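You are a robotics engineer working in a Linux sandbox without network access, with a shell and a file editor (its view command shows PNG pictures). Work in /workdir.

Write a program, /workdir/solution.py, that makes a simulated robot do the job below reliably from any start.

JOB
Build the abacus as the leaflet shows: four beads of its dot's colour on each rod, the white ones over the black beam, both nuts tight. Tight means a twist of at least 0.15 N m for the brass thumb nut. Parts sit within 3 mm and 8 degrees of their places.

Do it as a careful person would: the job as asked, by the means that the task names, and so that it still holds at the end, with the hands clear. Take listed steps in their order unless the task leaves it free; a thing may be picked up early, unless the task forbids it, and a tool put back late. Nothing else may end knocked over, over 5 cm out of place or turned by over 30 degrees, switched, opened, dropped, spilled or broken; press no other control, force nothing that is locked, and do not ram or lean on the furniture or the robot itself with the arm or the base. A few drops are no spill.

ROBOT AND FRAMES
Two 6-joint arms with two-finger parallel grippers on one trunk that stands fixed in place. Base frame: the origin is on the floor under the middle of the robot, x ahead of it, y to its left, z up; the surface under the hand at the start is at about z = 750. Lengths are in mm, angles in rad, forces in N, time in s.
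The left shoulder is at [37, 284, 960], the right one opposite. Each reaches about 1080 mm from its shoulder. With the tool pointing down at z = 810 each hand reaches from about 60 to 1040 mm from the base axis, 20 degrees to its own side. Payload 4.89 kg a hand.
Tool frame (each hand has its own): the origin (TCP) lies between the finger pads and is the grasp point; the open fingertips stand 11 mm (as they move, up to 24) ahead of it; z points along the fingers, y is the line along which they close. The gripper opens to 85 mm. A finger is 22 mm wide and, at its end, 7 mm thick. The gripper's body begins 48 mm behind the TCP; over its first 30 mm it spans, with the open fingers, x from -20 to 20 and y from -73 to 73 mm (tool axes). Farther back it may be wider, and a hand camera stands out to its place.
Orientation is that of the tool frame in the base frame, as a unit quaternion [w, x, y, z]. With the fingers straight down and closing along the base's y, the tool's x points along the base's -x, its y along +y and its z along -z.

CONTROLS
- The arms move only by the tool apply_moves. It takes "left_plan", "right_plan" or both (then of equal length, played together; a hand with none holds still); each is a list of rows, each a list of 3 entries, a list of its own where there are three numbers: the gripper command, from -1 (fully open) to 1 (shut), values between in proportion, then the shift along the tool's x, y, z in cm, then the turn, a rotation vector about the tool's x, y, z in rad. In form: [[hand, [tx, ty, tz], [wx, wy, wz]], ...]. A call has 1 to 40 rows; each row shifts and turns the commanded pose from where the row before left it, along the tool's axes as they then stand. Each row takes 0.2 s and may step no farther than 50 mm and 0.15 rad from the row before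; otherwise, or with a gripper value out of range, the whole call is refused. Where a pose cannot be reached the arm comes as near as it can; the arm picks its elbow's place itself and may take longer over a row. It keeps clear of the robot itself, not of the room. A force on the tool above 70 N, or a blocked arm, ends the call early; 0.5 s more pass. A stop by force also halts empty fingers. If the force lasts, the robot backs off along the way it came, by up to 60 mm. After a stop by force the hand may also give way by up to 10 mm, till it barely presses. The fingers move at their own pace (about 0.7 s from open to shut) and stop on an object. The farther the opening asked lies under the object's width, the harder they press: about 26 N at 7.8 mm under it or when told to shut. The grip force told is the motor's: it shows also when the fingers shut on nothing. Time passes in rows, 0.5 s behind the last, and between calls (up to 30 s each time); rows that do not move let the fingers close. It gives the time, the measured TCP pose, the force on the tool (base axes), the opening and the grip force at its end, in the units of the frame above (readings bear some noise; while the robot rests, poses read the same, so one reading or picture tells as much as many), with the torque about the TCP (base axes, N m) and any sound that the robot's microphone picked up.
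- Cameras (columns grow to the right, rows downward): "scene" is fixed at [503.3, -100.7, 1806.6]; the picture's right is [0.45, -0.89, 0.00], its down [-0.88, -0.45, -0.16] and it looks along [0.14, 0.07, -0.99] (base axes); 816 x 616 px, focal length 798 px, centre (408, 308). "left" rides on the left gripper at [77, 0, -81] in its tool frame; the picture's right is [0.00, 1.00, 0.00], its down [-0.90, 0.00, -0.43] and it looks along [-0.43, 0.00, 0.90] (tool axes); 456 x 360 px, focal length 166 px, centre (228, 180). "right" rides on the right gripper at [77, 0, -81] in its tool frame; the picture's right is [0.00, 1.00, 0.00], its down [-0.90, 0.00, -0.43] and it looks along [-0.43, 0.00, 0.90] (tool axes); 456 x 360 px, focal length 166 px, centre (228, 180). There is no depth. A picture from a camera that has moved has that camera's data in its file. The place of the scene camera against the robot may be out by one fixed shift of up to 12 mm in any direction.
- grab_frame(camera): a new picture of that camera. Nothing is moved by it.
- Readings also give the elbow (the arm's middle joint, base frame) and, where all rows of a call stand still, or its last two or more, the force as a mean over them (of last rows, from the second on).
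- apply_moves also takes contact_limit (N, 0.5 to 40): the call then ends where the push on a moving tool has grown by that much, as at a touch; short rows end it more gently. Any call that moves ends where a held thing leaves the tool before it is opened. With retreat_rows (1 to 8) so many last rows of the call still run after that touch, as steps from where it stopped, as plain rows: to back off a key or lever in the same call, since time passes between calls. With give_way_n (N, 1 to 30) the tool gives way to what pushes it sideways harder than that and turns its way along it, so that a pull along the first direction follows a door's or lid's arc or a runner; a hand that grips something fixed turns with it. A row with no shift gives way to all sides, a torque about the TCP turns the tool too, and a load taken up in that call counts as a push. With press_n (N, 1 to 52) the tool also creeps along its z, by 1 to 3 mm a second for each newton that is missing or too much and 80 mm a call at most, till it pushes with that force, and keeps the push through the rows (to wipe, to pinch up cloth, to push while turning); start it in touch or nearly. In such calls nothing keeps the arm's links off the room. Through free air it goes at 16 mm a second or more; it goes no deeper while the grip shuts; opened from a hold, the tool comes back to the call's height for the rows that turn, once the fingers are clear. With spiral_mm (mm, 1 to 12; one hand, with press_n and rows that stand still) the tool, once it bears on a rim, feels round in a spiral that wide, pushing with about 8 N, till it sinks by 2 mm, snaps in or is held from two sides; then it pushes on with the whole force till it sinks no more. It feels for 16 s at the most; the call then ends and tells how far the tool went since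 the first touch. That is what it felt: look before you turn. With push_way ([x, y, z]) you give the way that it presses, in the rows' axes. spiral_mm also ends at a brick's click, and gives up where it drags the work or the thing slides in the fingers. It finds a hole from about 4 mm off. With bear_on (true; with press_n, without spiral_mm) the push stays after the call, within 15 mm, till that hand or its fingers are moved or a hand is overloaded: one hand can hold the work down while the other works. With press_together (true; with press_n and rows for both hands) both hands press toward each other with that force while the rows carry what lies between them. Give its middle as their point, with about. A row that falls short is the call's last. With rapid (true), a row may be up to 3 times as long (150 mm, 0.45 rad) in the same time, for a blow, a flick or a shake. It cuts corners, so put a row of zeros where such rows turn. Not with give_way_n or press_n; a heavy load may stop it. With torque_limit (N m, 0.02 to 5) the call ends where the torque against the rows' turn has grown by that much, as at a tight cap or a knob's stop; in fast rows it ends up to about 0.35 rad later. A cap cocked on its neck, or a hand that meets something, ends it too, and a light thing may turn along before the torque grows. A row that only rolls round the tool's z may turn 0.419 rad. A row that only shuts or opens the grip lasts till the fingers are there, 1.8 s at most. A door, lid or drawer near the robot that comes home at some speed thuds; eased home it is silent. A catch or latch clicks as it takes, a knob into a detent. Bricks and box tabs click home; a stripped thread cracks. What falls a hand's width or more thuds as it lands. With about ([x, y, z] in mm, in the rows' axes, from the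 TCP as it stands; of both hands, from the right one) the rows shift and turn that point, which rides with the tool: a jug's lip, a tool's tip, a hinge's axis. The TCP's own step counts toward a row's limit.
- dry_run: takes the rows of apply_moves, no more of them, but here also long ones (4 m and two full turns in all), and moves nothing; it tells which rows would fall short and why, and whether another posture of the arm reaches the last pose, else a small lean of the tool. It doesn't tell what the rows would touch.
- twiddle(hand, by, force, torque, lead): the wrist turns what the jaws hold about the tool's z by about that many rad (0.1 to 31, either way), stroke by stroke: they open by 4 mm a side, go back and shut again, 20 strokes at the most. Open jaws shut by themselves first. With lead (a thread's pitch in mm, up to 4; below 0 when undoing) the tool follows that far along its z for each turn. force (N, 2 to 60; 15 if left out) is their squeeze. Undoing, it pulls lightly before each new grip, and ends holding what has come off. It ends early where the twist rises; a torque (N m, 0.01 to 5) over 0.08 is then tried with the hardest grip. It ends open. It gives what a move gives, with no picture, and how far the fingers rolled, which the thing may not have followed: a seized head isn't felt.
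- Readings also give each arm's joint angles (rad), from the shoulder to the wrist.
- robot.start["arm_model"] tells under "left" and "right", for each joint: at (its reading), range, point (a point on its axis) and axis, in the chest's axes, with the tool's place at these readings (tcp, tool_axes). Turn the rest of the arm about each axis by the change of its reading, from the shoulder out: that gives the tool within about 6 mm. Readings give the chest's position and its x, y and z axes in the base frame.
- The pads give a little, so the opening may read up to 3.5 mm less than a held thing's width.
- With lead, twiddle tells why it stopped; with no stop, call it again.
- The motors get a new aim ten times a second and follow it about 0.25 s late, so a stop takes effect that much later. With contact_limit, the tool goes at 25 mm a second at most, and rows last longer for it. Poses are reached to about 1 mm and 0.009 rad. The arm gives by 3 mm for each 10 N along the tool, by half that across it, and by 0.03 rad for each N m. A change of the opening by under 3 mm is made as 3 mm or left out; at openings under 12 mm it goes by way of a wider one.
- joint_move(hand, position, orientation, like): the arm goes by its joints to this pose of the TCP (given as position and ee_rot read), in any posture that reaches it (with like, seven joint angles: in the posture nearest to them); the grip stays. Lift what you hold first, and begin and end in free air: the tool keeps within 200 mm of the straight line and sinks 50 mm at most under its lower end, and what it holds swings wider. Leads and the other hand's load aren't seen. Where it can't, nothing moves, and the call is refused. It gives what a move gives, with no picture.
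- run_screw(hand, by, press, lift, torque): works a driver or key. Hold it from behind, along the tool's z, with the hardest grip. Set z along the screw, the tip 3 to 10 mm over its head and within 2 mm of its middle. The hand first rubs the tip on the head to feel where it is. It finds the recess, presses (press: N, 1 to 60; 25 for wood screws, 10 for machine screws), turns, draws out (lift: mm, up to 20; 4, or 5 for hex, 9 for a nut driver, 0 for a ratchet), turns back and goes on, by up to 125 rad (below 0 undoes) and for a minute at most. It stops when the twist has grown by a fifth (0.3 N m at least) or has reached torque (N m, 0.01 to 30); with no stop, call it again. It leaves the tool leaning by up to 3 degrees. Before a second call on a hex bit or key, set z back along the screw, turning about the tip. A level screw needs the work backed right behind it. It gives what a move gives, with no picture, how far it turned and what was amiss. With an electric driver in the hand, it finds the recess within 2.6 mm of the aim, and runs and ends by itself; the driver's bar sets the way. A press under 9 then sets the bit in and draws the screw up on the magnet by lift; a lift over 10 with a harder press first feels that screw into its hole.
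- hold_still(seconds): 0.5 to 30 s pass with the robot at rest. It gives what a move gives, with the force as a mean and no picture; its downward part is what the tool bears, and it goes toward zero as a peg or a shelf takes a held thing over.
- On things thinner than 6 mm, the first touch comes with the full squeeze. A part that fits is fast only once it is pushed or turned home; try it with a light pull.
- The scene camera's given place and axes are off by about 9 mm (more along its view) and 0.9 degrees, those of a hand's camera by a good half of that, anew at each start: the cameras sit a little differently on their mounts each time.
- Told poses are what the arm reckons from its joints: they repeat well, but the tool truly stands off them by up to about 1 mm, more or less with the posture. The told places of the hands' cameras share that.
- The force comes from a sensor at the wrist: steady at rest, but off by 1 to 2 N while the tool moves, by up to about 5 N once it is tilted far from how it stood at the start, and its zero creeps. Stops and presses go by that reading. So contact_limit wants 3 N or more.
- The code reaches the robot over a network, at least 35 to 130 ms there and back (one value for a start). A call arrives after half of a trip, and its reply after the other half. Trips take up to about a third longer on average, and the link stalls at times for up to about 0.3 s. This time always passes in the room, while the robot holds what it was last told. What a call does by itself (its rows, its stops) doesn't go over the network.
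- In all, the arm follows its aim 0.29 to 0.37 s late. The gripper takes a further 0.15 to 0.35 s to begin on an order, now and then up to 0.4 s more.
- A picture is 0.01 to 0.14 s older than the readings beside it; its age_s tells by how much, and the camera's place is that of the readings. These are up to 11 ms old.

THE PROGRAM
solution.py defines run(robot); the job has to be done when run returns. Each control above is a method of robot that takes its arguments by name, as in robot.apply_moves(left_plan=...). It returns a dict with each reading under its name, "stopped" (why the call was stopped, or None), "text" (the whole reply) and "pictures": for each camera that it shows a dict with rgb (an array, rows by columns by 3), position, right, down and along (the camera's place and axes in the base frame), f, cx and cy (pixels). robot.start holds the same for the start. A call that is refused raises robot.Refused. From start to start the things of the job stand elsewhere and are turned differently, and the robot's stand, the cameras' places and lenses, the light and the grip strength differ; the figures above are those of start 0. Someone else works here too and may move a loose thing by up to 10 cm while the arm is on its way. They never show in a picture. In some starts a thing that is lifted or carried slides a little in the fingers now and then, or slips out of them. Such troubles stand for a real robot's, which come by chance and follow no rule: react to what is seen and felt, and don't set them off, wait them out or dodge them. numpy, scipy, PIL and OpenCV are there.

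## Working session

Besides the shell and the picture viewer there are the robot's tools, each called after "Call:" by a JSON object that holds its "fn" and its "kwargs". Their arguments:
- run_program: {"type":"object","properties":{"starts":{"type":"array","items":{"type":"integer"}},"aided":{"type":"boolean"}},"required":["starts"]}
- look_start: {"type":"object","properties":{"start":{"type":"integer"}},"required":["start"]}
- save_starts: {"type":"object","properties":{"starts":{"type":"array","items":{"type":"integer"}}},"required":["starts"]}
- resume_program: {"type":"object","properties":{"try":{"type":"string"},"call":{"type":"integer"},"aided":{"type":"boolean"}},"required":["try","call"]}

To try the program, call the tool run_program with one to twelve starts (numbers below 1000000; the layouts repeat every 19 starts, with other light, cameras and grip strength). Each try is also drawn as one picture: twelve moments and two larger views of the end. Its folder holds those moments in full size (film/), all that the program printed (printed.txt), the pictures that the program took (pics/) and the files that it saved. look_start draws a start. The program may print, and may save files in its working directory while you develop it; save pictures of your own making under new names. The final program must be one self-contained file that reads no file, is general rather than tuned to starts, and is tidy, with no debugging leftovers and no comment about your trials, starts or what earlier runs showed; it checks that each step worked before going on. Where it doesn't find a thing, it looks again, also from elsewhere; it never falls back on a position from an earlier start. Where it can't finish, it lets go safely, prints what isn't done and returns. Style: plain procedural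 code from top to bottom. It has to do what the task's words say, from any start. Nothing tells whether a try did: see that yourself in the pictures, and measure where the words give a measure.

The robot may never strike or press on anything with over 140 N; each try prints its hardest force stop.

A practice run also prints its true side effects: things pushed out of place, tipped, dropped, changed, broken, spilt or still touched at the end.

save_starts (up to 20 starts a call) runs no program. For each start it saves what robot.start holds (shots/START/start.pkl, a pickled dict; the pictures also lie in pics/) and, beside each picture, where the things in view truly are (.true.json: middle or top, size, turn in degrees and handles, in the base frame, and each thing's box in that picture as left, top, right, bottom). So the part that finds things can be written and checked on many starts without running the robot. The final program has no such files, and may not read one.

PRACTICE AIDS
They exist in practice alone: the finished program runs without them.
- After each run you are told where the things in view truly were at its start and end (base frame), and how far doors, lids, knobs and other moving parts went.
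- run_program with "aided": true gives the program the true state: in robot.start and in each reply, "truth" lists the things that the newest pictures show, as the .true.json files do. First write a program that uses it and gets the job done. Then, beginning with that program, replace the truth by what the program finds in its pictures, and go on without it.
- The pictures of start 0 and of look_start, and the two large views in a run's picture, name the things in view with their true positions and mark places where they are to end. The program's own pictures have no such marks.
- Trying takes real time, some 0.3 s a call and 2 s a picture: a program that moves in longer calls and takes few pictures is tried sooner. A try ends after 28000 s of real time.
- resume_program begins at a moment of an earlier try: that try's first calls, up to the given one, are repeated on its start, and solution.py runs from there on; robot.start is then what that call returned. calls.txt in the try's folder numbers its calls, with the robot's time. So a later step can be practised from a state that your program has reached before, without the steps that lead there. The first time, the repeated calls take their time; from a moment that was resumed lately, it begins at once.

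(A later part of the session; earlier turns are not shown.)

```bash
cd /workdir && ls && wc -l src/* && cat build.sh && cat src/10_head* src/40_motion*
```

```text
__pycache__
body.py
build.sh
dev.py
devwrap.py
ed.py
ev1.py
ev2.py
exp1.py
lib0.py
meas1.py
meas2.py
meas3.py
meas4.py
mont.py
pics
runs
shots
solution.py
src
src_v1
start0
t1.py
t10.py
t11.py
t12.py
t13.py
t14.py
t15.py
t2.py
t3.py
t4.py
t5.py
t6.py
t7.py
t8.py
t9.py
tmp
tr.sh
v.py
vis0.py
  124 src/10_head.py
  163 src/20_pictures.py
  145 src/30_outline.py
  226 src/40_motion.py
  207 src/50_survey.py
  142 src/55_measure.py
  207 src/60_handle.py
  307 src/70_build.py
 1521 total
#!/bin/sh
cd /workdir; cat src/[0-9]*.py "$@" > solution.py; python3 -m py_compile solution.py && wc -l solution.py
"""Builds the abacus: coloured beads, black beam, white beads, top bar, two thumb nuts.

Things are found in the scene picture, measured by fitting their outlines to the hand
cameras' pictures, and checked again after each step. Lengths are in mm, angles in rad.
A pose is a pair (position, rotation matrix) in the robot's base frame.
"""
import functools
import itertools

import cv2
import numpy as np
from scipy.ndimage import maximum_filter
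from scipy.optimize import least_squares
from scipy.spatial.transform import Rotation

HANDS = ("left", "right")
UP = np.array([0.0, 0.0, 1.0])
DOWN = np.diag([-1.0, 1.0, -1.0])
TABLE_Z = 750.0
BOARD_Z = 759.0

# The work board in its own frame, with its two rests for the bars.
BOARD = ((-165, -320, -9), (165, 320, 0))
RESTS = (((-50, -285, 0), (-40, -155, 7)), ((80, -285, 0), (90, -155, 7)))

# The stand's own frame lies on its plate at the foot of the middle rod; y runs along
# the rods, and the dots lie on the side of -x.
PLATE = (39.3, 108.9, 18.0)
RODS, POSTS = (-45.0, 0.0, 45.0), (-88.0, 88.0)
ROD_TOP, SHOULDER, POST_TOP, STUD_TOP = 134.0, 80.0, 124.0, 145.0
DOT_X, DOT_R = -27.8, 7.0
BAR = (12.0, 104.0, 6.0)
BEAD_PROFILE = ((8.5, -8.0), (12.8, -3.9), (12.8, 3.9), (8.5, 8.0))
NUT_HEAD = ((12.6, -5.0), (12.6, 3.8), (11.1, 5.5))
NUT_COLLAR = ((8.2, -10.0), (8.2, -5.0))
COLOURS = ("red", "yellow", "blue")
EXTENTS = {"bead": ((-13, -13, -8), (13, 13, 8)), "nut": ((-13, -13, -10), (13, 13, 5.5)),
           "beam": ((-12, -104, -6), BAR), "top bar": ((-12, -104, -6), BAR)}
BARS = ("beam", "top bar")

# Heights of a held part's middle over the plate: clear of the tips, and where it is let go.
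HOVER = {"bead": ROD_TOP + 12, "beam": STUD_TOP + 10, "top bar": STUD_TOP + 10, "nut": STUD_TOP + 14}
RELEASE = {"bead": ROD_TOP - 18, "beam": SHOULDER + 7, "top bar": POST_TOP + 7, "nut": STUD_TOP + 5}
# How far below its hover a part is surely on.
ENGAGED = {"bead": 14.0, "beam": 19.0, "top bar": 19.0, "nut": 6.0}
NUT_TORQUE = 0.25
OPEN, POST_OPEN, RISE = 38, 28, 40.0
CAMERA = np.array([76.9, 0.0, -81.5])
TURN_STEP = np.radians(0.5)

state = {}


class GiveUp(Exception):
    """A step cannot be finished."""


# ---------------------------------------------------------------- geometry

def turn(vector):
    return cv2.Rodrigues(np.asarray(vector, float))[0]


def turn_vector(R):
    return Rotation.from_matrix(R).as_rotvec()


def spin(angle):
    return turn(UP * angle)


def unit(v):
    return v / max(np.linalg.norm(v), 1e-9)


def wrap(angle):
    return (angle + np.pi) % (2 * np.pi) - np.pi


def heading(v):
    return np.arctan2(v[1], v[0])


def angle_between(a, b):
    return np.arccos(np.clip(unit(a) @ unit(b), -1, 1))


def swing(a, b):
    """The shortest turn that takes direction a to direction b."""
    axis = np.cross(a, b)
    if np.linalg.norm(axis) < 1e-9:
        axis = np.cross(a, [0.6, 0.8, 0.01])
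    return turn(unit(axis) * angle_between(a, b))


def apply(pose, points):
    return np.asarray(points, float) @ pose[1].T + pose[0]


def chain(a, b):
    return apply(a, b[0]), a[1] @ b[1]


def invert(pose):
    return -pose[0] @ pose[1], pose[1].T


def shifted(pose, by):
    return pose[0] + by, pose[1]


def circle(r, z, x=0.0, y=0.0):
    a = np.arange(40) * np.pi / 20
    return np.stack([x + r * np.cos(a), y + r * np.sin(a), np.full(40, float(z))], 1)


def lathe(profile, x=0.0, y=0.0):
    return np.vstack([circle(r, z, x, y) for r, z in profile])


def corners(low, high):
    return np.array(list(itertools.product(*zip(low, high))), float)


# ---------------------------------------------------------------- the arms and the room

def tool(hand):
    w, x, y, z = state["now"][hand + "_ee_rot"]
    place = np.array(state["now"][hand + "_position"], float) + state["offsets"][hand]
    return place, Rotation.from_quat([x, y, z, w]).as_matrix()


def gap(hand):
    return state["now"][hand + "_finger_gap"]


def side(hand):
    return 1 if hand == "left" else -1


def other(hand):
    return "right" if hand == "left" else "left"


def posture(hand, pose):
    """The arm at a pose: how far it is stretched, its last joint's angle and its wrist's place."""
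    p, R = pose
    root = state["roots"][hand]
    wrist = p - 242 * R[:, 2] - root
    bearing = heading(wrist) + side(hand) * np.arcsin(min(134 / np.hypot(*wrist[:2]), 1))
    across = spin(bearing)[:, 1]
    out = unit(np.cross(R[:, 2], across))
    inner = wrist - 100 * out
    stretch = np.linalg.norm(inner - (inner @ across) * across)
    if abs(R[:, 2] @ across) > 0.85:
        stretch = np.inf
    return stretch, np.arctan2(out @ R[:, 1], -out @ R[:, 0]), root + inner, across


def reaches(hand, pose, spare=0.0):
    stretch, roll = posture(hand, pose)[:2]
    return 260 < stretch < 810 - spare and abs(roll) < 2.85


def finger_tip(opening):
    """How far the fingertips stand ahead of the TCP."""
    return np.interp(opening, (0, 26, 40, 55, 70, 85), (24.0, 23.7, 23.0, 20.8, 17.0, 11.5))


def hand_boxes(opening):
    """The gripper as boxes (low, high) in the tool frame; the fingers' ends come first."""
    half, tip = opening / 2, finger_tip(opening)
    fingers = [((-11, half, tip - 8), (11, half + 7.5, tip)), ((-11, half, tip - 40), (11, half + 14, tip - 8)),
               ((-20, min(half, 14), -60), (20, half + 34, tip - 40))]
    boxes = []
    for low, high in fingers:
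        boxes += [(low, high), ((low[0], -high[1], low[2]), (high[0], -low[1], high[2]))]
    return boxes + [((-22, -70, -103), (22, 70, -48)), ((-40, -40, -290), (40, 40, -85)),
                    ((-58, -22, -126), (-35, 22, -85)), ((40, -15, -125), (100, 15, -80))]


def box_points(low, high, step):
    axes = [np.linspace(a, b, int(np.ceil((b - a) / step)) + 1) for a, b in zip(low, high)]
    points = np.stack(np.meshgrid(*axes), -1).reshape(-1, 3)
    return points[np.any((points == low) | (points == high), 1)]


@functools.lru_cache(None)
def hand_points(opening):
    return np.vstack([box_points(low, high, 8 if k < 4 else 20) for k, (low, high) in enumerate(hand_boxes(opening))])


def arm_points(hand, pose, opening):
    """Points on the gripper and under the wrist, in the base frame."""
    _, _, inner, across = posture(hand, pose)
    housing = inner + np.outer(np.arange(-60, 181, 40) * side(hand), across)
    ball = 62 * np.array([[0, 0, -1], [0.7, 0, -0.7], [1, 0, 0], [-0.7, 0, -0.7]]) @ spin(heading(across) - np.pi / 2).T
    return np.vstack([apply(pose, hand_points(round(opening))), (housing[:, None] + ball).reshape(-1, 3)])


def distance_to(points, box):
    pose, low, high = box
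    local = (points - pose[0]) @ pose[1]
    out = np.maximum(np.array(low) - local, local - np.array(high))
    return np.linalg.norm(np.maximum(out, 0), axis=-1) + np.minimum(out.max(-1), 0)


def clearance(points, boxes):
    """The least distance from the points to any box; below 0 inside one."""
    middle = points.mean(0)
    size = np.linalg.norm(points - middle, axis=1).max()
    least = np.inf
    for box in boxes:
        if distance_to(middle, box) - size < least:
            least = min(least, distance_to(points, box).min())
    return least


def lean_and_yaw(hand, pose):
    """An orientation as the lean of the fingers and a yaw that stays within the wrist's range."""
    lean = swing(-UP, pose[1][:, 2])
    yaw = heading((lean.T @ pose[1] @ DOWN)[:, 0])
    middle = heading(posture(hand, pose)[3]) - np.pi / 2
    return np.append(turn_vector(lean)[:2], middle + wrap(yaw - middle))


def oriented(lean_x, lean_y, yaw):
    return turn([lean_x, lean_y, 0]) @ spin(yaw) @ DOWN


def between(hand, a, b, step):
    """Poses from a to b (without a), at most step and 0.12 rad apart."""
    first, last = lean_and_yaw(hand, a), lean_and_yaw(hand, b)
    count = int(np.ceil(max(np.linalg.norm(b[0] - a[0]) / step, np.linalg.norm(last - first) / 0.12, 1)))
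    return [(a[0] + (b[0] - a[0]) * t, oriented(*(first + (last - first) * t)))
            for t in np.arange(1, count + 1) / count]


# ---------------------------------------------------------------- moving

def play(hand, steps, **options):
    """Runs rows (shift in mm, turn) of one hand; tells whether they ran to their end."""
    command = 1 - 2 * state["opening"][hand] / 85
    rows = [[command, [float(v) / 10 for v in shift], [float(v) for v in rotation]] for shift, rotation in steps]
    for first in range(0, len(rows), 40):
        state["now"] = state["robot"].apply_moves(**{hand + "_plan": rows[first:first + 40]}, **options)
        if state["now"]["stopped"]:
            return False
    return True


def follow(hand, poses, **options):
    steps, last = [], tool(hand)
    for pose in poses:
        shift, rotation = chain(invert(last), pose)
        steps.append((shift, turn_vector(rotation)))
        last = pose
    return play(hand, steps, **options)


def glide(hand, goal, step=30.0, **options):
    return follow(hand, between(hand, tool(hand), goal, step), **options)


def shift_to(hand, place, step=30.0, **options):
    """A straight shift in whole mm along the tool's axes, which the arm makes exactly."""
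    shift = np.round(apply(invert(tool(hand)), place))
    count = int(np.ceil(np.linalg.norm(shift) / step))
    return count == 0 or play(hand, [(shift / count, np.zeros(3))] * count, **options)


def settle(hand, goal):
    """Brings the tool to a pose close by, as exactly as the arm's smallest steps allow."""
    for _ in range(2):
        rotation = np.round(turn_vector(tool(hand)[1].T @ goal[1]) / TURN_STEP) * TURN_STEP
        if np.linalg.norm(rotation) > 0.1:
            glide(hand, goal)
        elif rotation.any():
            play(hand, [(np.zeros(3), rotation)])
    shift_to(hand, goal[0])


def set_fingers(hand, opening):
    state["opening"][hand] = opening
    for _ in range(3):
        before = gap(hand)
        play(hand, [(np.zeros(3), np.zeros(3))])
        if abs(gap(hand) - opening) < 2 or (opening == 0 and abs(gap(hand) - before) < 0.5):
            return


def travel(hand, goal):
    """Takes the hand, and what it holds, to a pose by the lowest way that keeps well clear."""
    start, boxes, held = tool(hand), obstacles(hand), state["held"][hand]
    load = np.zeros((0, 3)) if held is None else apply(held["grip"], box_points(*EXTENTS[held["kind"]], 12))

    def room(pose):
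        points = np.vstack([arm_points(hand, pose, gap(hand)), apply(pose, load)])
        return clearance(points, boxes) if reaches(hand, pose, -4) else -99.0

    def raised(pose, z, back):
        inward = unit((state["roots"][hand] - pose[0]) * (1, 1, 0))
        return shifted(pose, UP * max(z - pose[0][2], 0) + back * inward)

    ends = [(start[0], room(start) - 2), (goal[0], room(goal) - 2)]
    best = (-np.inf, None)
    for back, z in [(0, 0)] + list(itertools.product((0, 70, 140), (860, 910, 960, 1000, 1050))):
        stops = [start, raised(start, z, back), raised(goal, z, back), goal]
        legs = [(a, b) for a, b in zip(stops, stops[1:]) if a is stops[1] or np.linalg.norm(a[0] - b[0]) > 1]
        worst = np.inf
        for pose in itertools.chain(*(between(hand, a, b, 20) for a, b in legs)):
            wanted = min([25.0] + [free + 0.15 * np.linalg.norm(pose[0] - place) for place, free in ends])
            worst = min(worst, room(pose) - wanted)
            if worst <= best[0]:
                break
        if worst > best[0]:
            best = (worst, legs)
        if worst >= 0:
            break
    if best[0] < -15:
        raise GiveUp("no free way for the %s hand" % hand)
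    poses = list(itertools.chain(*(between(hand, a, b, 40 if held is None else 25) for a, b in best[1])))
    return follow(hand, poses) and np.linalg.norm(tool(hand)[0] - goal[0]) < 5


def rest_pose(hand):
    return np.array([300.0, 430.0 * side(hand), 1050.0]), DOWN


def parked(hand):
    return np.linalg.norm(tool(hand)[0] - rest_pose(hand)[0]) < 10


def park(hand):
    if not parked(hand):
        travel(hand, rest_pose(hand))


def look(camera):
    """A new picture. A hand's camera is placed so that it agrees with the arm's own readings."""
    picture = state["robot"].grab_frame(camera=camera)["pictures"][camera]
    offset, screens = np.zeros(3), []
    if camera in HANDS:
        state["discords"][camera].append(apply(tool(camera), CAMERA) - state["offsets"][camera] - picture["position"])
        offset = state["offsets"][camera] + np.mean(state["discords"][camera], 0)
        screens = [(tool(camera), np.array(low) - 1, np.array(high) + 1) for low, high in hand_boxes(gap(camera))[:7]]
    return dict(make_view(picture, offset, state["mounts"][camera]), screens=screens,
                tools={hand: tool(hand) for hand in HANDS})
```

```bash
cd /workdir && cat src/60_handle* src/70_build*
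```

```text
# ---------------------------------------------------------------- taking and laying down

def holding(lean, x, z, roll=0.0):
    """The pose in the tool frame of a thing that is held with this lean and roll, at x and z."""
    return np.array([x, 0.0, z]), turn([roll, 0, 0]) @ turn([0, lean, 0]) @ DOWN @ spin(np.pi / 2)


def lean_of(grip):
    return np.arctan2(-grip[1][0, 2], -grip[1][2, 2])


def yaws_of(kind):
    return (0, np.pi) if kind in BARS else np.arange(24) * np.pi / 12


def effort(hand, pose):
    """A cost for a turned, leaning or stretched arm."""
    return (0.25 * abs(lean_and_yaw(hand, pose)[2]) + angle_between(pose[1][:, 2], -UP)
            + max(posture(hand, pose)[0] - 780, 0) / 60)


def room_for(hand, pose, opening, boxes):
    """How much room the fingers' ends have at a pose, and how much all the rest."""
    points = arm_points(hand, pose, opening)
    ends = apply(invert(pose), points)[:, 2] > finger_tip(opening) - 30
    return clearance(points[ends], boxes), clearance(points[~ends], boxes)


def tool_poses(hand, grip, target, yaws, rise):
    """The tool poses in reach that have the held thing at the target, the easiest first."""
    poses = [chain((target[0], target[1] @ spin(yaw)), invert(grip)) for yaw in yaws]
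    poses = [pose for pose in poses if reaches(hand, pose) and reaches(hand, shifted(pose, UP * rise))]
    return sorted(poses, key=lambda pose: effort(hand, pose))


def over_place(hand, part, grip):
    """The tool pose in which the held part is just clear over its rod or studs; or None."""
    kind, y, _ = part
    if kind == "nut" and (side(hand) * state["stand"][1][1, 1] * y < 0 or abs(lean_of(grip)) > 0.06):
        return None
    boxes = obstacles(hand)
    for pose in tool_poses(hand, grip, place_on_stand(y, HOVER[kind]), yaws_of(kind), 15):
        if min(room_for(hand, shifted(pose, UP * (RELEASE[kind] - HOVER[kind])), OPEN, boxes)) > (
                2.5 if kind == "bead" else -3):
            return pose
    return None


def plan_grasp(hand, thing, part, shunned):
    """The best way to take a thing: (cost, tool pose, grip, whether it can go straight to its place)."""
    kind, boxes = thing["kind"], obstacles(hand, thing)
    leans = (0, 10, -10, 20, -20) if kind in BARS else (0, 8, -8, 16, -16, 25, -25, 35, -35, 45, -45)
    if thing["pose"][1][2, 2] < -0.5:
        leans = (135, -135)
    options = []
    for lean in np.radians(leans):
        direct = part is not None and over_place(hand, part, holding(lean, 0, 18)) is not None
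        for roll in (0, 0.15, -0.15, 0.3, -0.3) if kind in BARS else (0,):
            for pose in tool_poses(hand, holding(lean, 0, 18, roll), thing["pose"], yaws_of(kind), RISE):
                if pose[1][2, 2] < -0.62 and all(np.linalg.norm(turn_vector(pose[1].T @ R)) > 0.3 for R in shunned):
                    cost = effort(hand, pose) + 0.5 * abs(lean) + 2 * abs(pose[1][2, 1]) + 6 * abs(roll)
                    options.append((cost + 4 * (not direct), pose, lean, roll, direct))
    best = (np.inf, None, None, False)
    for cost, pose, lean, roll, direct in sorted(options, key=lambda option: option[0]):
        if cost >= best[0]:
            break
        low_side = 0 if kind == "nut" and direct else -6 * np.sign(pose[1][2, 0])
        for x, depth in ((0, 6), (0, 5), (low_side, 5), (low_side, 4), (0, 4), (low_side, 3), (0, 3), (0, 2), (0, 1)):
            grip = holding(lean, x, finger_tip(26) - depth + (1.5 if kind in BARS else 0), roll)
            grasp = (thing["pose"][0] - pose[1] @ grip[0], pose[1])
            ends, rest = room_for(hand, grasp, OPEN, boxes)
            if rest < 4:
                break
            if ends > 2.2:
                beside = min(room_for(hand, shifted(grasp, UP * 6), OPEN, boxes))
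                total = cost + 0.02 * (6 - depth) ** 3 + 0.25 * max(7 - beside, 0) + 0.08 * max(14 - rest, 0)
                best = min(best, (total, grasp, grip, direct), key=lambda option: option[0])
                break
    return best


def feel_down(hand, place, step=3.0, limit=4.0):
    """Moves slowly to a place and stops at a touch; gives how far short it stopped."""
    shift_to(hand, place, step, contact_limit=limit)
    return np.linalg.norm(tool(hand)[0] - place)


def rise(hand, by, step=15.0):
    return shift_to(hand, tool(hand)[0] + UP * by, step)


def holds(hand):
    """Whether the fingers still have a thing between them; if not, the hand counts as empty."""
    if state["held"][hand] and not 17 < gap(hand) < 29:
        state["held"][hand] = None
    return state["held"][hand] is not None


def let_go(hand):
    set_fingers(hand, OPEN)
    state["held"][hand] = None


def take(thing, part):
    """Picks a thing up, after a look from above and one from close by. Gives the hand, or None."""
    wanted, shunned = (thing["kind"], thing["colour"]), thing.setdefault("shunned", [])
    costs = {hand: plan_grasp(hand, thing, part, shunned)[0] - 0.002 * side(hand) * thing["pose"][0][1]
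             + 0.5 * parked(hand) for hand in HANDS}
    hand = min(HANDS, key=lambda h: min(costs[h], 50 - 0.001 * side(h) * thing["pose"][0][1]))
    park(other(hand))
    set_fingers(hand, OPEN)
    views = [view_from(hand, thing["pose"][0], 280, in_open=True) or view_from(hand, thing["pose"][0], 330)]
    if views[0] is None:
        return None
    if seen(views[0], apply(state["stand"], circle(40, 0))).mean() > 0.8 and not track_stand(views):
        return None
    for attempt in range(5):
        if not remeasure(thing, views) or (thing["kind"], thing["colour"]) != wanted:
            return None
        _, grasp, grip, direct = plan_grasp(hand, thing, part, shunned)
        if grasp is None:
            shunned.clear()
            return None
        hover = shifted(grasp, UP * RISE)
        if attempt and (attempt > 2 or np.linalg.norm(tool(hand)[0] - hover[0]) < 8):
            break
        if not travel(hand, hover):
            return None
        views = views[:1] + [look(hand)]
    travel(hand, hover)
    settle(hand, hover)
    short = feel_down(hand, grasp[0])
    if short > 3:
        shunned.append(grasp[1])
        rise(hand, RISE - short)
        return None
    if state["now"]["stopped"]:
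        rise(hand, 1)
    place, axes = chain(invert(tool(hand)), thing["pose"])
    state["held"][hand] = {"kind": thing["kind"], "colour": thing["colour"], "direct": direct,
                           "grip": holding(lean_of((place, axes)), place[0], place[2])}
    set_fingers(hand, 0)
    if not holds(hand):
        let_go(hand)
    rise(hand, RISE, 8)
    if not holds(hand):
        return None
    forget(thing["pose"][0], 0)
    return hand


def measure_grip(hand, view):
    """Measures how the thing lies in the fingers; tells whether it could be made out."""
    held = state["held"][hand]
    bar = held["kind"] in BARS

    def fit_from(grip, slack):
        spread = (slack, 0.4, slack, slack / (25 if bar else 60), slack / 20, 0.005)
        x, share = fit(lambda x: [(view, chain(view["tools"][hand], nudged(grip, x)))], spread, SHAPES[held["kind"]],
                       (6, 4, 3, 2, 1.5, 1) if bar else (3, 2, 1.5, 1))
        return share, nudged(grip, x)

    best = fit_from(held["grip"], 0.5)
    if bar or best[0] < 0.5 or np.linalg.norm(best[1][0] - held["grip"][0]) > 1.2:
        leans = (0, -0.08, 0.08, -0.16, 0.16) if bar else (0, -0.25, 0.25)
        for lean, x, z, roll in itertools.product(leans, (0, -5, 5), (0, -3, 4), (0, -0.2, 0.2) if bar else (0,)):
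            start = nudged(held["grip"], np.array([x, 0, z, roll, lean, 0]))
            best = max(best, fit_from(start, 3.0), key=lambda result: result[0])
            if best[0] > 0.72:
                break
        best = fit_from(best[1], 3.0)
    if best[0] > 0.35:
        held["grip"] = best[1]
    return best[0] > 0.35


def lay_down(hand, keep_off=()):
    """Lays the held thing flat on a free spot of the board that both hands reach well."""
    held, boxes = state["held"][hand], obstacles(hand)
    kind, lean = held["kind"], lean_of(held["grip"])
    flat = np.eye(3) if abs(lean) < 1.2 else holding(lean, 0, 0)[1].T @ holding(lean - np.sign(lean) * np.pi / 2, 0, 0)[1]
    grip = (held["grip"][0], held["grip"][1] @ flat)
    load = apply(held["grip"], box_points(*EXTENTS[kind], 6))
    spots = apply(state["board"], [(x, y, 0) for x in range(-120, 121, 20) for y in range(-270, 271, 20)])
    others = stand_boxes() + [thing_box(thing) for thing in state["things"]] + list(keep_off)
    room = np.min([distance_to(spots, box) for box in others + [(state["board"], *rest) for rest in RESTS]], 0)
    far = np.max([np.linalg.norm((spots - state["roots"][h])[:, :2], axis=1) for h in HANDS], 0)
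    costs = (3 * np.maximum(60 - room, 0) + np.maximum(far - 860, 0)
             + 0.1 * np.linalg.norm(spots - tool(hand)[0], axis=1))
    for spot in spots[np.argsort(costs)[:120]]:
        for pose in tool_poses(hand, grip, (spot, np.eye(3)), np.arange(12) * np.pi / 6, RISE + 15):
            lowest = np.vstack([apply(pose, load) + UP * 0.5, apply(pose, hand_points(26))])[:, 2].min()
            pose = shifted(pose, UP * (BOARD_Z + 1.5 - lowest))
            above = shifted(pose, UP * 6)
            if min(*room_for(hand, above, OPEN, boxes), clearance(apply(above, load), boxes + list(keep_off))) < 6:
                continue
            if travel(hand, shifted(pose, UP * RISE)):
                feel_down(hand, pose[0])
                let_go(hand)
                state["things"].append({"kind": kind, "colour": held["colour"], "sure": 2.0,
                                        "pose": chain(tool(hand), held["grip"])})
                rise(hand, RISE)
            if not holds(hand):
                return
    raise GiveUp("no room to lay the %s down" % kind)


# ---------------------------------------------------------------- fitting the parts

def sits(view, part):
    """Whether the picture shows a part at its place on the stand."""
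    kind, y, z = part
    screens = [box for box in fitted_boxes() if box[0][0][2] > state["stand"][0][2] + z + 4]
    view, goal = dict(view, screens=view["screens"] + screens), place_on_stand(y, z)
    tilt = 0.03 if kind in BARS else 0.01
    pose, share = fit_pose([view], goal, SHAPES[kind], (0.6, 0.6, 2, tilt, tilt, 0.005), (2, 1.5, 1))
    ends = np.array([[0, -POSTS[1], 0], [0, POSTS[1], 0]]) * (kind in BARS)
    return share > 0.4 and np.abs(apply(pose, ends) - apply(goal, ends)).max() < 2.2


def check(hand, part):
    """Looks at the stand from its front, and if need be from elsewhere, for a part in its place."""
    state["fitted"].append(part)
    for yaw, lean in ((0, 0.6), (0.5, 0.4), (-0.5, 0.4)):
        view = view_from(hand, place_on_stand(part[1] / 2, part[2] / 2 + 20)[0], 230, yaw, lean)
        if view and track_stand([view]) and sits(view, part):
            return True
    state["fitted"].remove(part)
    return False


def aim(hand, part):
    """Brings the held part over its place, measuring it and the stand; tells whether it is there."""
    kind, y, _ = part
    for attempt in range(4):
        pose = over_place(hand, part, state["held"][hand]["grip"])
        if pose is None:
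            return False
        before, views = place_on_stand(y, 0)[0], []
        for x in (-45, 45) if kind in BARS else (0,):
            goal = shifted(pose, state["stand"][1] @ (x, 0, 6 + 10 * attempt))
            if reaches(hand, goal) and travel(hand, goal):
                views.append(look(hand))
            if not holds(hand):
                return False
        if not views or not measure_grip(hand, views[-1]):
            continue
        if not track_stand(views):
            view = view_from(hand, before, 300, 0.5 * (-1) ** attempt, 0.3)
            if not holds(hand) or not (view and track_stand([view])):
                return False
            continue
        grip = state["held"][hand]["grip"]
        if np.linalg.norm(place_on_stand(y, 0)[0] - before) < 10 and abs(lean_of(grip) - lean_of(
                chain(invert(pose), place_on_stand(y, 0)))) < 0.15:
            return True
    return False


def line_up(hand, part, off):
    """Sets the held part exactly over its place, or off it by so much along the stand's x and y."""
    kind, y, _ = part
    grip = state["held"][hand]["grip"]
    target = shifted(place_on_stand(y, HOVER[kind]), state["stand"][1] @ (*off, 0))
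    now = chain(tool(hand), grip)[1]
    if kind in BARS:
        R = target[1] @ spin(np.pi * (now[:, 1] @ target[1][:, 1] < 0)) @ grip[1].T
    else:
        axis = tool(hand)[1] @ (0, 0, -1) if kind == "nut" else now[:, 2]
        R = swing(axis, UP) @ tool(hand)[1]
    glide(hand, (target[0] - R @ grip[0] + UP * 3, R), 15)
    settle(hand, (target[0] - R @ grip[0], R))
    shift_to(hand, target[0] - tool(hand)[1] @ grip[0])


def thread(hand, part):
    """Lowers the held bead or bar onto its rod or posts and lets it slide home."""
    kind = part[0]
    for off in ((0, 0), (0, 0), (1.3, 0), (-1.3, 0), (0, 1.2), (0, -1.2)):
        if not aim(hand, part):
            return False
        line_up(hand, part, off)
        start = tool(hand)[0]
        if feel_down(hand, start - UP * 12, 1.5, 3.0) < 1.5:
            feel_down(hand, start - UP * (HOVER[kind] - RELEASE[kind]), 2.0 if kind in BARS else 3.0)
        if not holds(hand):
            return True
        if start[2] - tool(hand)[0][2] > ENGAGED[kind]:
            if state["now"]["stopped"]:
                rise(hand, 1)
            let_go(hand)
            shift_to(hand, start + UP * 15, 15)
            return True
        shift_to(hand, start, 5)
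    return False


def post_grasp(hand, y):
    """The best pose in which a hand holds a post from the front, low down; or None."""
    boxes, best = obstacles(hand), (np.inf, None)
    for z, lean, yaw in itertools.product((30, 40, 50), np.radians((45, 55)), np.radians(np.arange(-60, 61, 15))):
        R = leaning(yaw, lean)
        pose = (place_on_stand(y, z)[0] - 14 * R[:, 2], R)
        back = shifted(pose, 45 * unit(R[:, 0] * (1, 1, 0)) + UP * 10)
        if reaches(hand, pose, 10) and reaches(hand, back):
            room = min(clearance(arm_points(hand, p, POST_OPEN), boxes) for p in [back] + between(hand, back, pose, 16))
            cost = 0.3 * abs(yaw) - min(room, 5) + max(posture(hand, pose)[0] - 780, 0) / 30
            if room > 1.5 and cost < best[0]:
                best = (cost, (back, pose))
    return best[1]


def hold_post(hand, y):
    """Grips a post; gives the pose to draw back to afterwards, or None."""
    set_fingers(hand, POST_OPEN)
    for attempt in range(3):
        way = post_grasp(hand, y)
        if way is None or not travel(hand, way[0]):
            return None
        before = place_on_stand(y, 0)[0]
        if not track_stand([look(hand)]):
            view = view_from(hand, state["stand"][0], 250, 0, 0.6)
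            if not (view and track_stand([view])):
                continue
            travel(hand, way[0])
        moved = place_on_stand(y, 0)[0] - before
        if np.linalg.norm(moved) > 5:
            continue
        settle(hand, shifted(way[0], moved))
        if feel_down(hand, way[1][0] + moved, 4.0) < 3:
            set_fingers(hand, 0)
            if 11 < gap(hand) < 19:
                return way[0][0] - way[1][0]
        leave_post(hand, way[0][0] - tool(hand)[0])
    return None


def leave_post(hand, back):
    set_fingers(hand, POST_OPEN)
    shift_to(hand, tool(hand)[0] + back, 10)


def in_reach(stand, spare):
    """Whether the bars and both nuts can be fitted with upright tools to a stand at this pose."""
    def upright_at(hand, y):
        return reaches(hand, (apply(stand, (0, y, STUD_TOP + 45)), DOWN), spare)

    flip = np.sign(stand[1][1, 1])
    return upright_at("left", flip * POSTS[1]) and upright_at("right", flip * POSTS[0]) and upright_at("right", 0)


def bring_stand_near():
    """Slides the stand toward the robot where upright tools do not reach it."""
    plate = box_points((-PLATE[0], -PLATE[1], -PLATE[2] + 3), (PLATE[0], PLATE[1], 0), 10)
    for attempt in range(12):
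        if in_reach(state["stand"], 3):
            return
        best = (np.inf, None, None)
        for shift in itertools.product(range(0, -201, -10), range(-100, 101, 10), (0,)):
            shift = np.array(shift, float)
            if np.linalg.norm(shift) > best[0] or not in_reach(shifted(state["stand"], shift), 12):
                continue
            swept = np.vstack([apply(state["stand"], plate) + shift * t for t in (0.2, 0.4, 0.6, 0.8, 1)])
            blocking = [thing for thing in state["things"] if clearance(swept, [thing_box(thing)]) < 10]
            cost = np.linalg.norm(shift) + sum(300 if thing["kind"] in BARS else 40 for thing in blocking)
            frame = (shifted(state["stand"], shift), (0, POSTS[0], -30), (0, POSTS[1], STUD_TOP))
            cost += sum(2 * max(105 - distance_to(thing["pose"][0], frame), 0)
                        for thing in state["things"] if thing["kind"] in BARS)
            if (cost < best[0] and clearance(swept, [(state["board"], *rest) for rest in RESTS]) > 8
                    and min(map(edge_distance, swept[-len(plate):])) > 5):
                best = (cost, shift, blocking)
        _, shift, blocking = best
        if shift is None:
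            break
        lane = [(shifted(state["stand"], shift * t), (-150, -130, -20), (60, 130, 20)) for t in (0, 1)]
        ways = [(hand, y) for hand in HANDS for y in POSTS
                if side(hand) * state["stand"][1][1, 1] * y > 0 and post_grasp(hand, y)]
        if blocking or not ways:
            hand = take(blocking[0], None) if blocking else None
            if hand:
                lay_down(hand, lane)
            else:
                survey()
            continue
        hand, y = min(ways, key=lambda way: np.linalg.norm(place_on_stand(way[1], 0)[0] - state["roots"][way[0]]))
        park(other(hand))
        back = hold_post(hand, y)
        if back is not None:
            start = tool(hand)[0]
            feel_down(hand, start + shift, 4.0, 8.0)
            state["stand"] = shifted(state["stand"], (tool(hand)[0] - start) * (1, 1, 0))
            leave_post(hand, back)
            view = view_from(hand, state["stand"][0], 250, 0, 0.6)
        if back is None or not (view and track_stand([view])):
            survey()
    raise GiveUp("the stand cannot be brought within reach")


def start_nut(hand, part):
    """Sets the held nut on its stud and turns it till the thread has taken it."""
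    for off in ((0, 0), (0, 0), (1, 0), (-1, 0), (0, 1), (0, -1)):
        if not aim(hand, part) or abs(state["held"][hand]["grip"][0][0]) > 1.5:
            return False
        line_up(hand, part, off)
        start = tool(hand)
        feel_down(hand, start[0] - UP * (HOVER["nut"] - RELEASE["nut"]), 1.0, 3.0)
        strokes = int(np.clip((2.3 - posture(hand, start)[1]) / 0.1, 5, 16))
        play(hand, [(np.zeros(3), (0, 0, 0.1))] * strokes, press_n=5)
        if not holds(hand):
            return False
        if start[0][2] - tool(hand)[0][2] > ENGAGED["nut"]:
            return True
        play(hand, [(np.zeros(3), (0, 0, -0.1))] * strokes)
        shift_to(hand, start[0], 3)
    return False


def tighten(hand):
    """Turns the nut between the fingers till it is tight; tells whether it became so."""
    for _ in range(6):
        state["now"] = state["robot"].twiddle(hand=hand, by=12, force=15, torque=NUT_TORQUE, lead=1)
        if "torque asked" in str(state["now"]["stopped"]):
            return True
    return False


def screw_on(hand, part):
    """Screws the held nut onto its stud while the other hand holds the stand by the other post."""
    if not aim(hand, part) or abs(state["held"][hand]["grip"][0][0]) > 1.5:
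        return False
    back = hold_post(other(hand), -part[1])
    if back is None:
        return False
    started = holds(hand) and start_nut(hand, part)
    if started:
        tight = tighten(hand)
        let_go(hand)
        rise(hand, 35, 8)
    leave_post(other(hand), back)
    park(other(hand))
    return started and tight


def add(part, colour=None):
    """Finds a loose part and fits it to the stand, trying again where something goes wrong."""
    kind = part[0]

    def promise(thing):
        if (thing["kind"], thing["colour"]) != (kind, colour):
            return 0.0
        return min(thing["sure"], 0.9) - sum(0.15 for place in failures if np.linalg.norm(thing["pose"][0] - place) < 15)

    def likely(thing):
        return promise(thing) > 0.57

    failures = []
    for attempt in range(14):
        if not any(map(likely, state["things"])):
            survey()
        if not any(map(likely, state["things"])) and attempt % 3 != 1:
            search(likely)
        thing = max(state["things"], key=promise, default=None)
        if thing is None or promise(thing) < 0.25:
            continue
        hand = take(thing, part)
        if hand is None:
            failures.append(thing["pose"][0])
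            if not thing["shunned"]:
                survey()
            continue
        placed = state["held"][hand]["direct"] and (screw_on if kind == "nut" else thread)(hand, part)
        if holds(hand):
            measure_grip(hand, look(hand))
            lay_down(hand)
        elif check(hand, part) and (placed or kind != "nut"):
            return
        else:
            survey()
    raise GiveUp("the %s could not be fitted" % " ".join(filter(None, (colour, kind))))


def build():
    """The leaflet's steps in their order."""
    get_bearings()
    survey()
    for first in (0, 2):
        for y, colour in zip(RODS, state["colours"]):
            for level in (first, first + 1):
                add(("bead", y, 8.0 + 16 * level), colour)
    survey()
    bring_stand_near()
    add(("beam", 0.0, SHOULDER + BAR[2]))
    for y in RODS:
        add(("bead", y, SHOULDER + 2 * BAR[2] + 8), "white")
    add(("top bar", 0.0, POST_TOP + BAR[2]))
    for y in POSTS:
        add(("nut", y, POST_TOP + 2 * BAR[2] + 10))


def run(robot):
    cameras = HANDS + ("scene",)
    state.update(robot=robot, now=robot.start, stand=None, board=None, colours=None, things=[], fitted=[],
                 held=dict.fromkeys(HANDS), opening=dict.fromkeys(HANDS, 85),
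                 mounts={camera: np.zeros(6) for camera in cameras},
                 offsets={hand: np.zeros(3) for hand in HANDS}, discords={hand: [] for hand in HANDS},
                 roots={hand: np.add(robot.start["chest position"], robot.start["arm_model"][hand]["point"][0])
                        for hand in HANDS})
    try:
        build()
        print("The abacus is built and both nuts are tight.")
    except (GiveUp, robot.Refused) as why:
        print("Not done: %s. Parts fitted: %d of 19." % (why, len(state["fitted"])))
    for hand in HANDS:
        park(hand)
```

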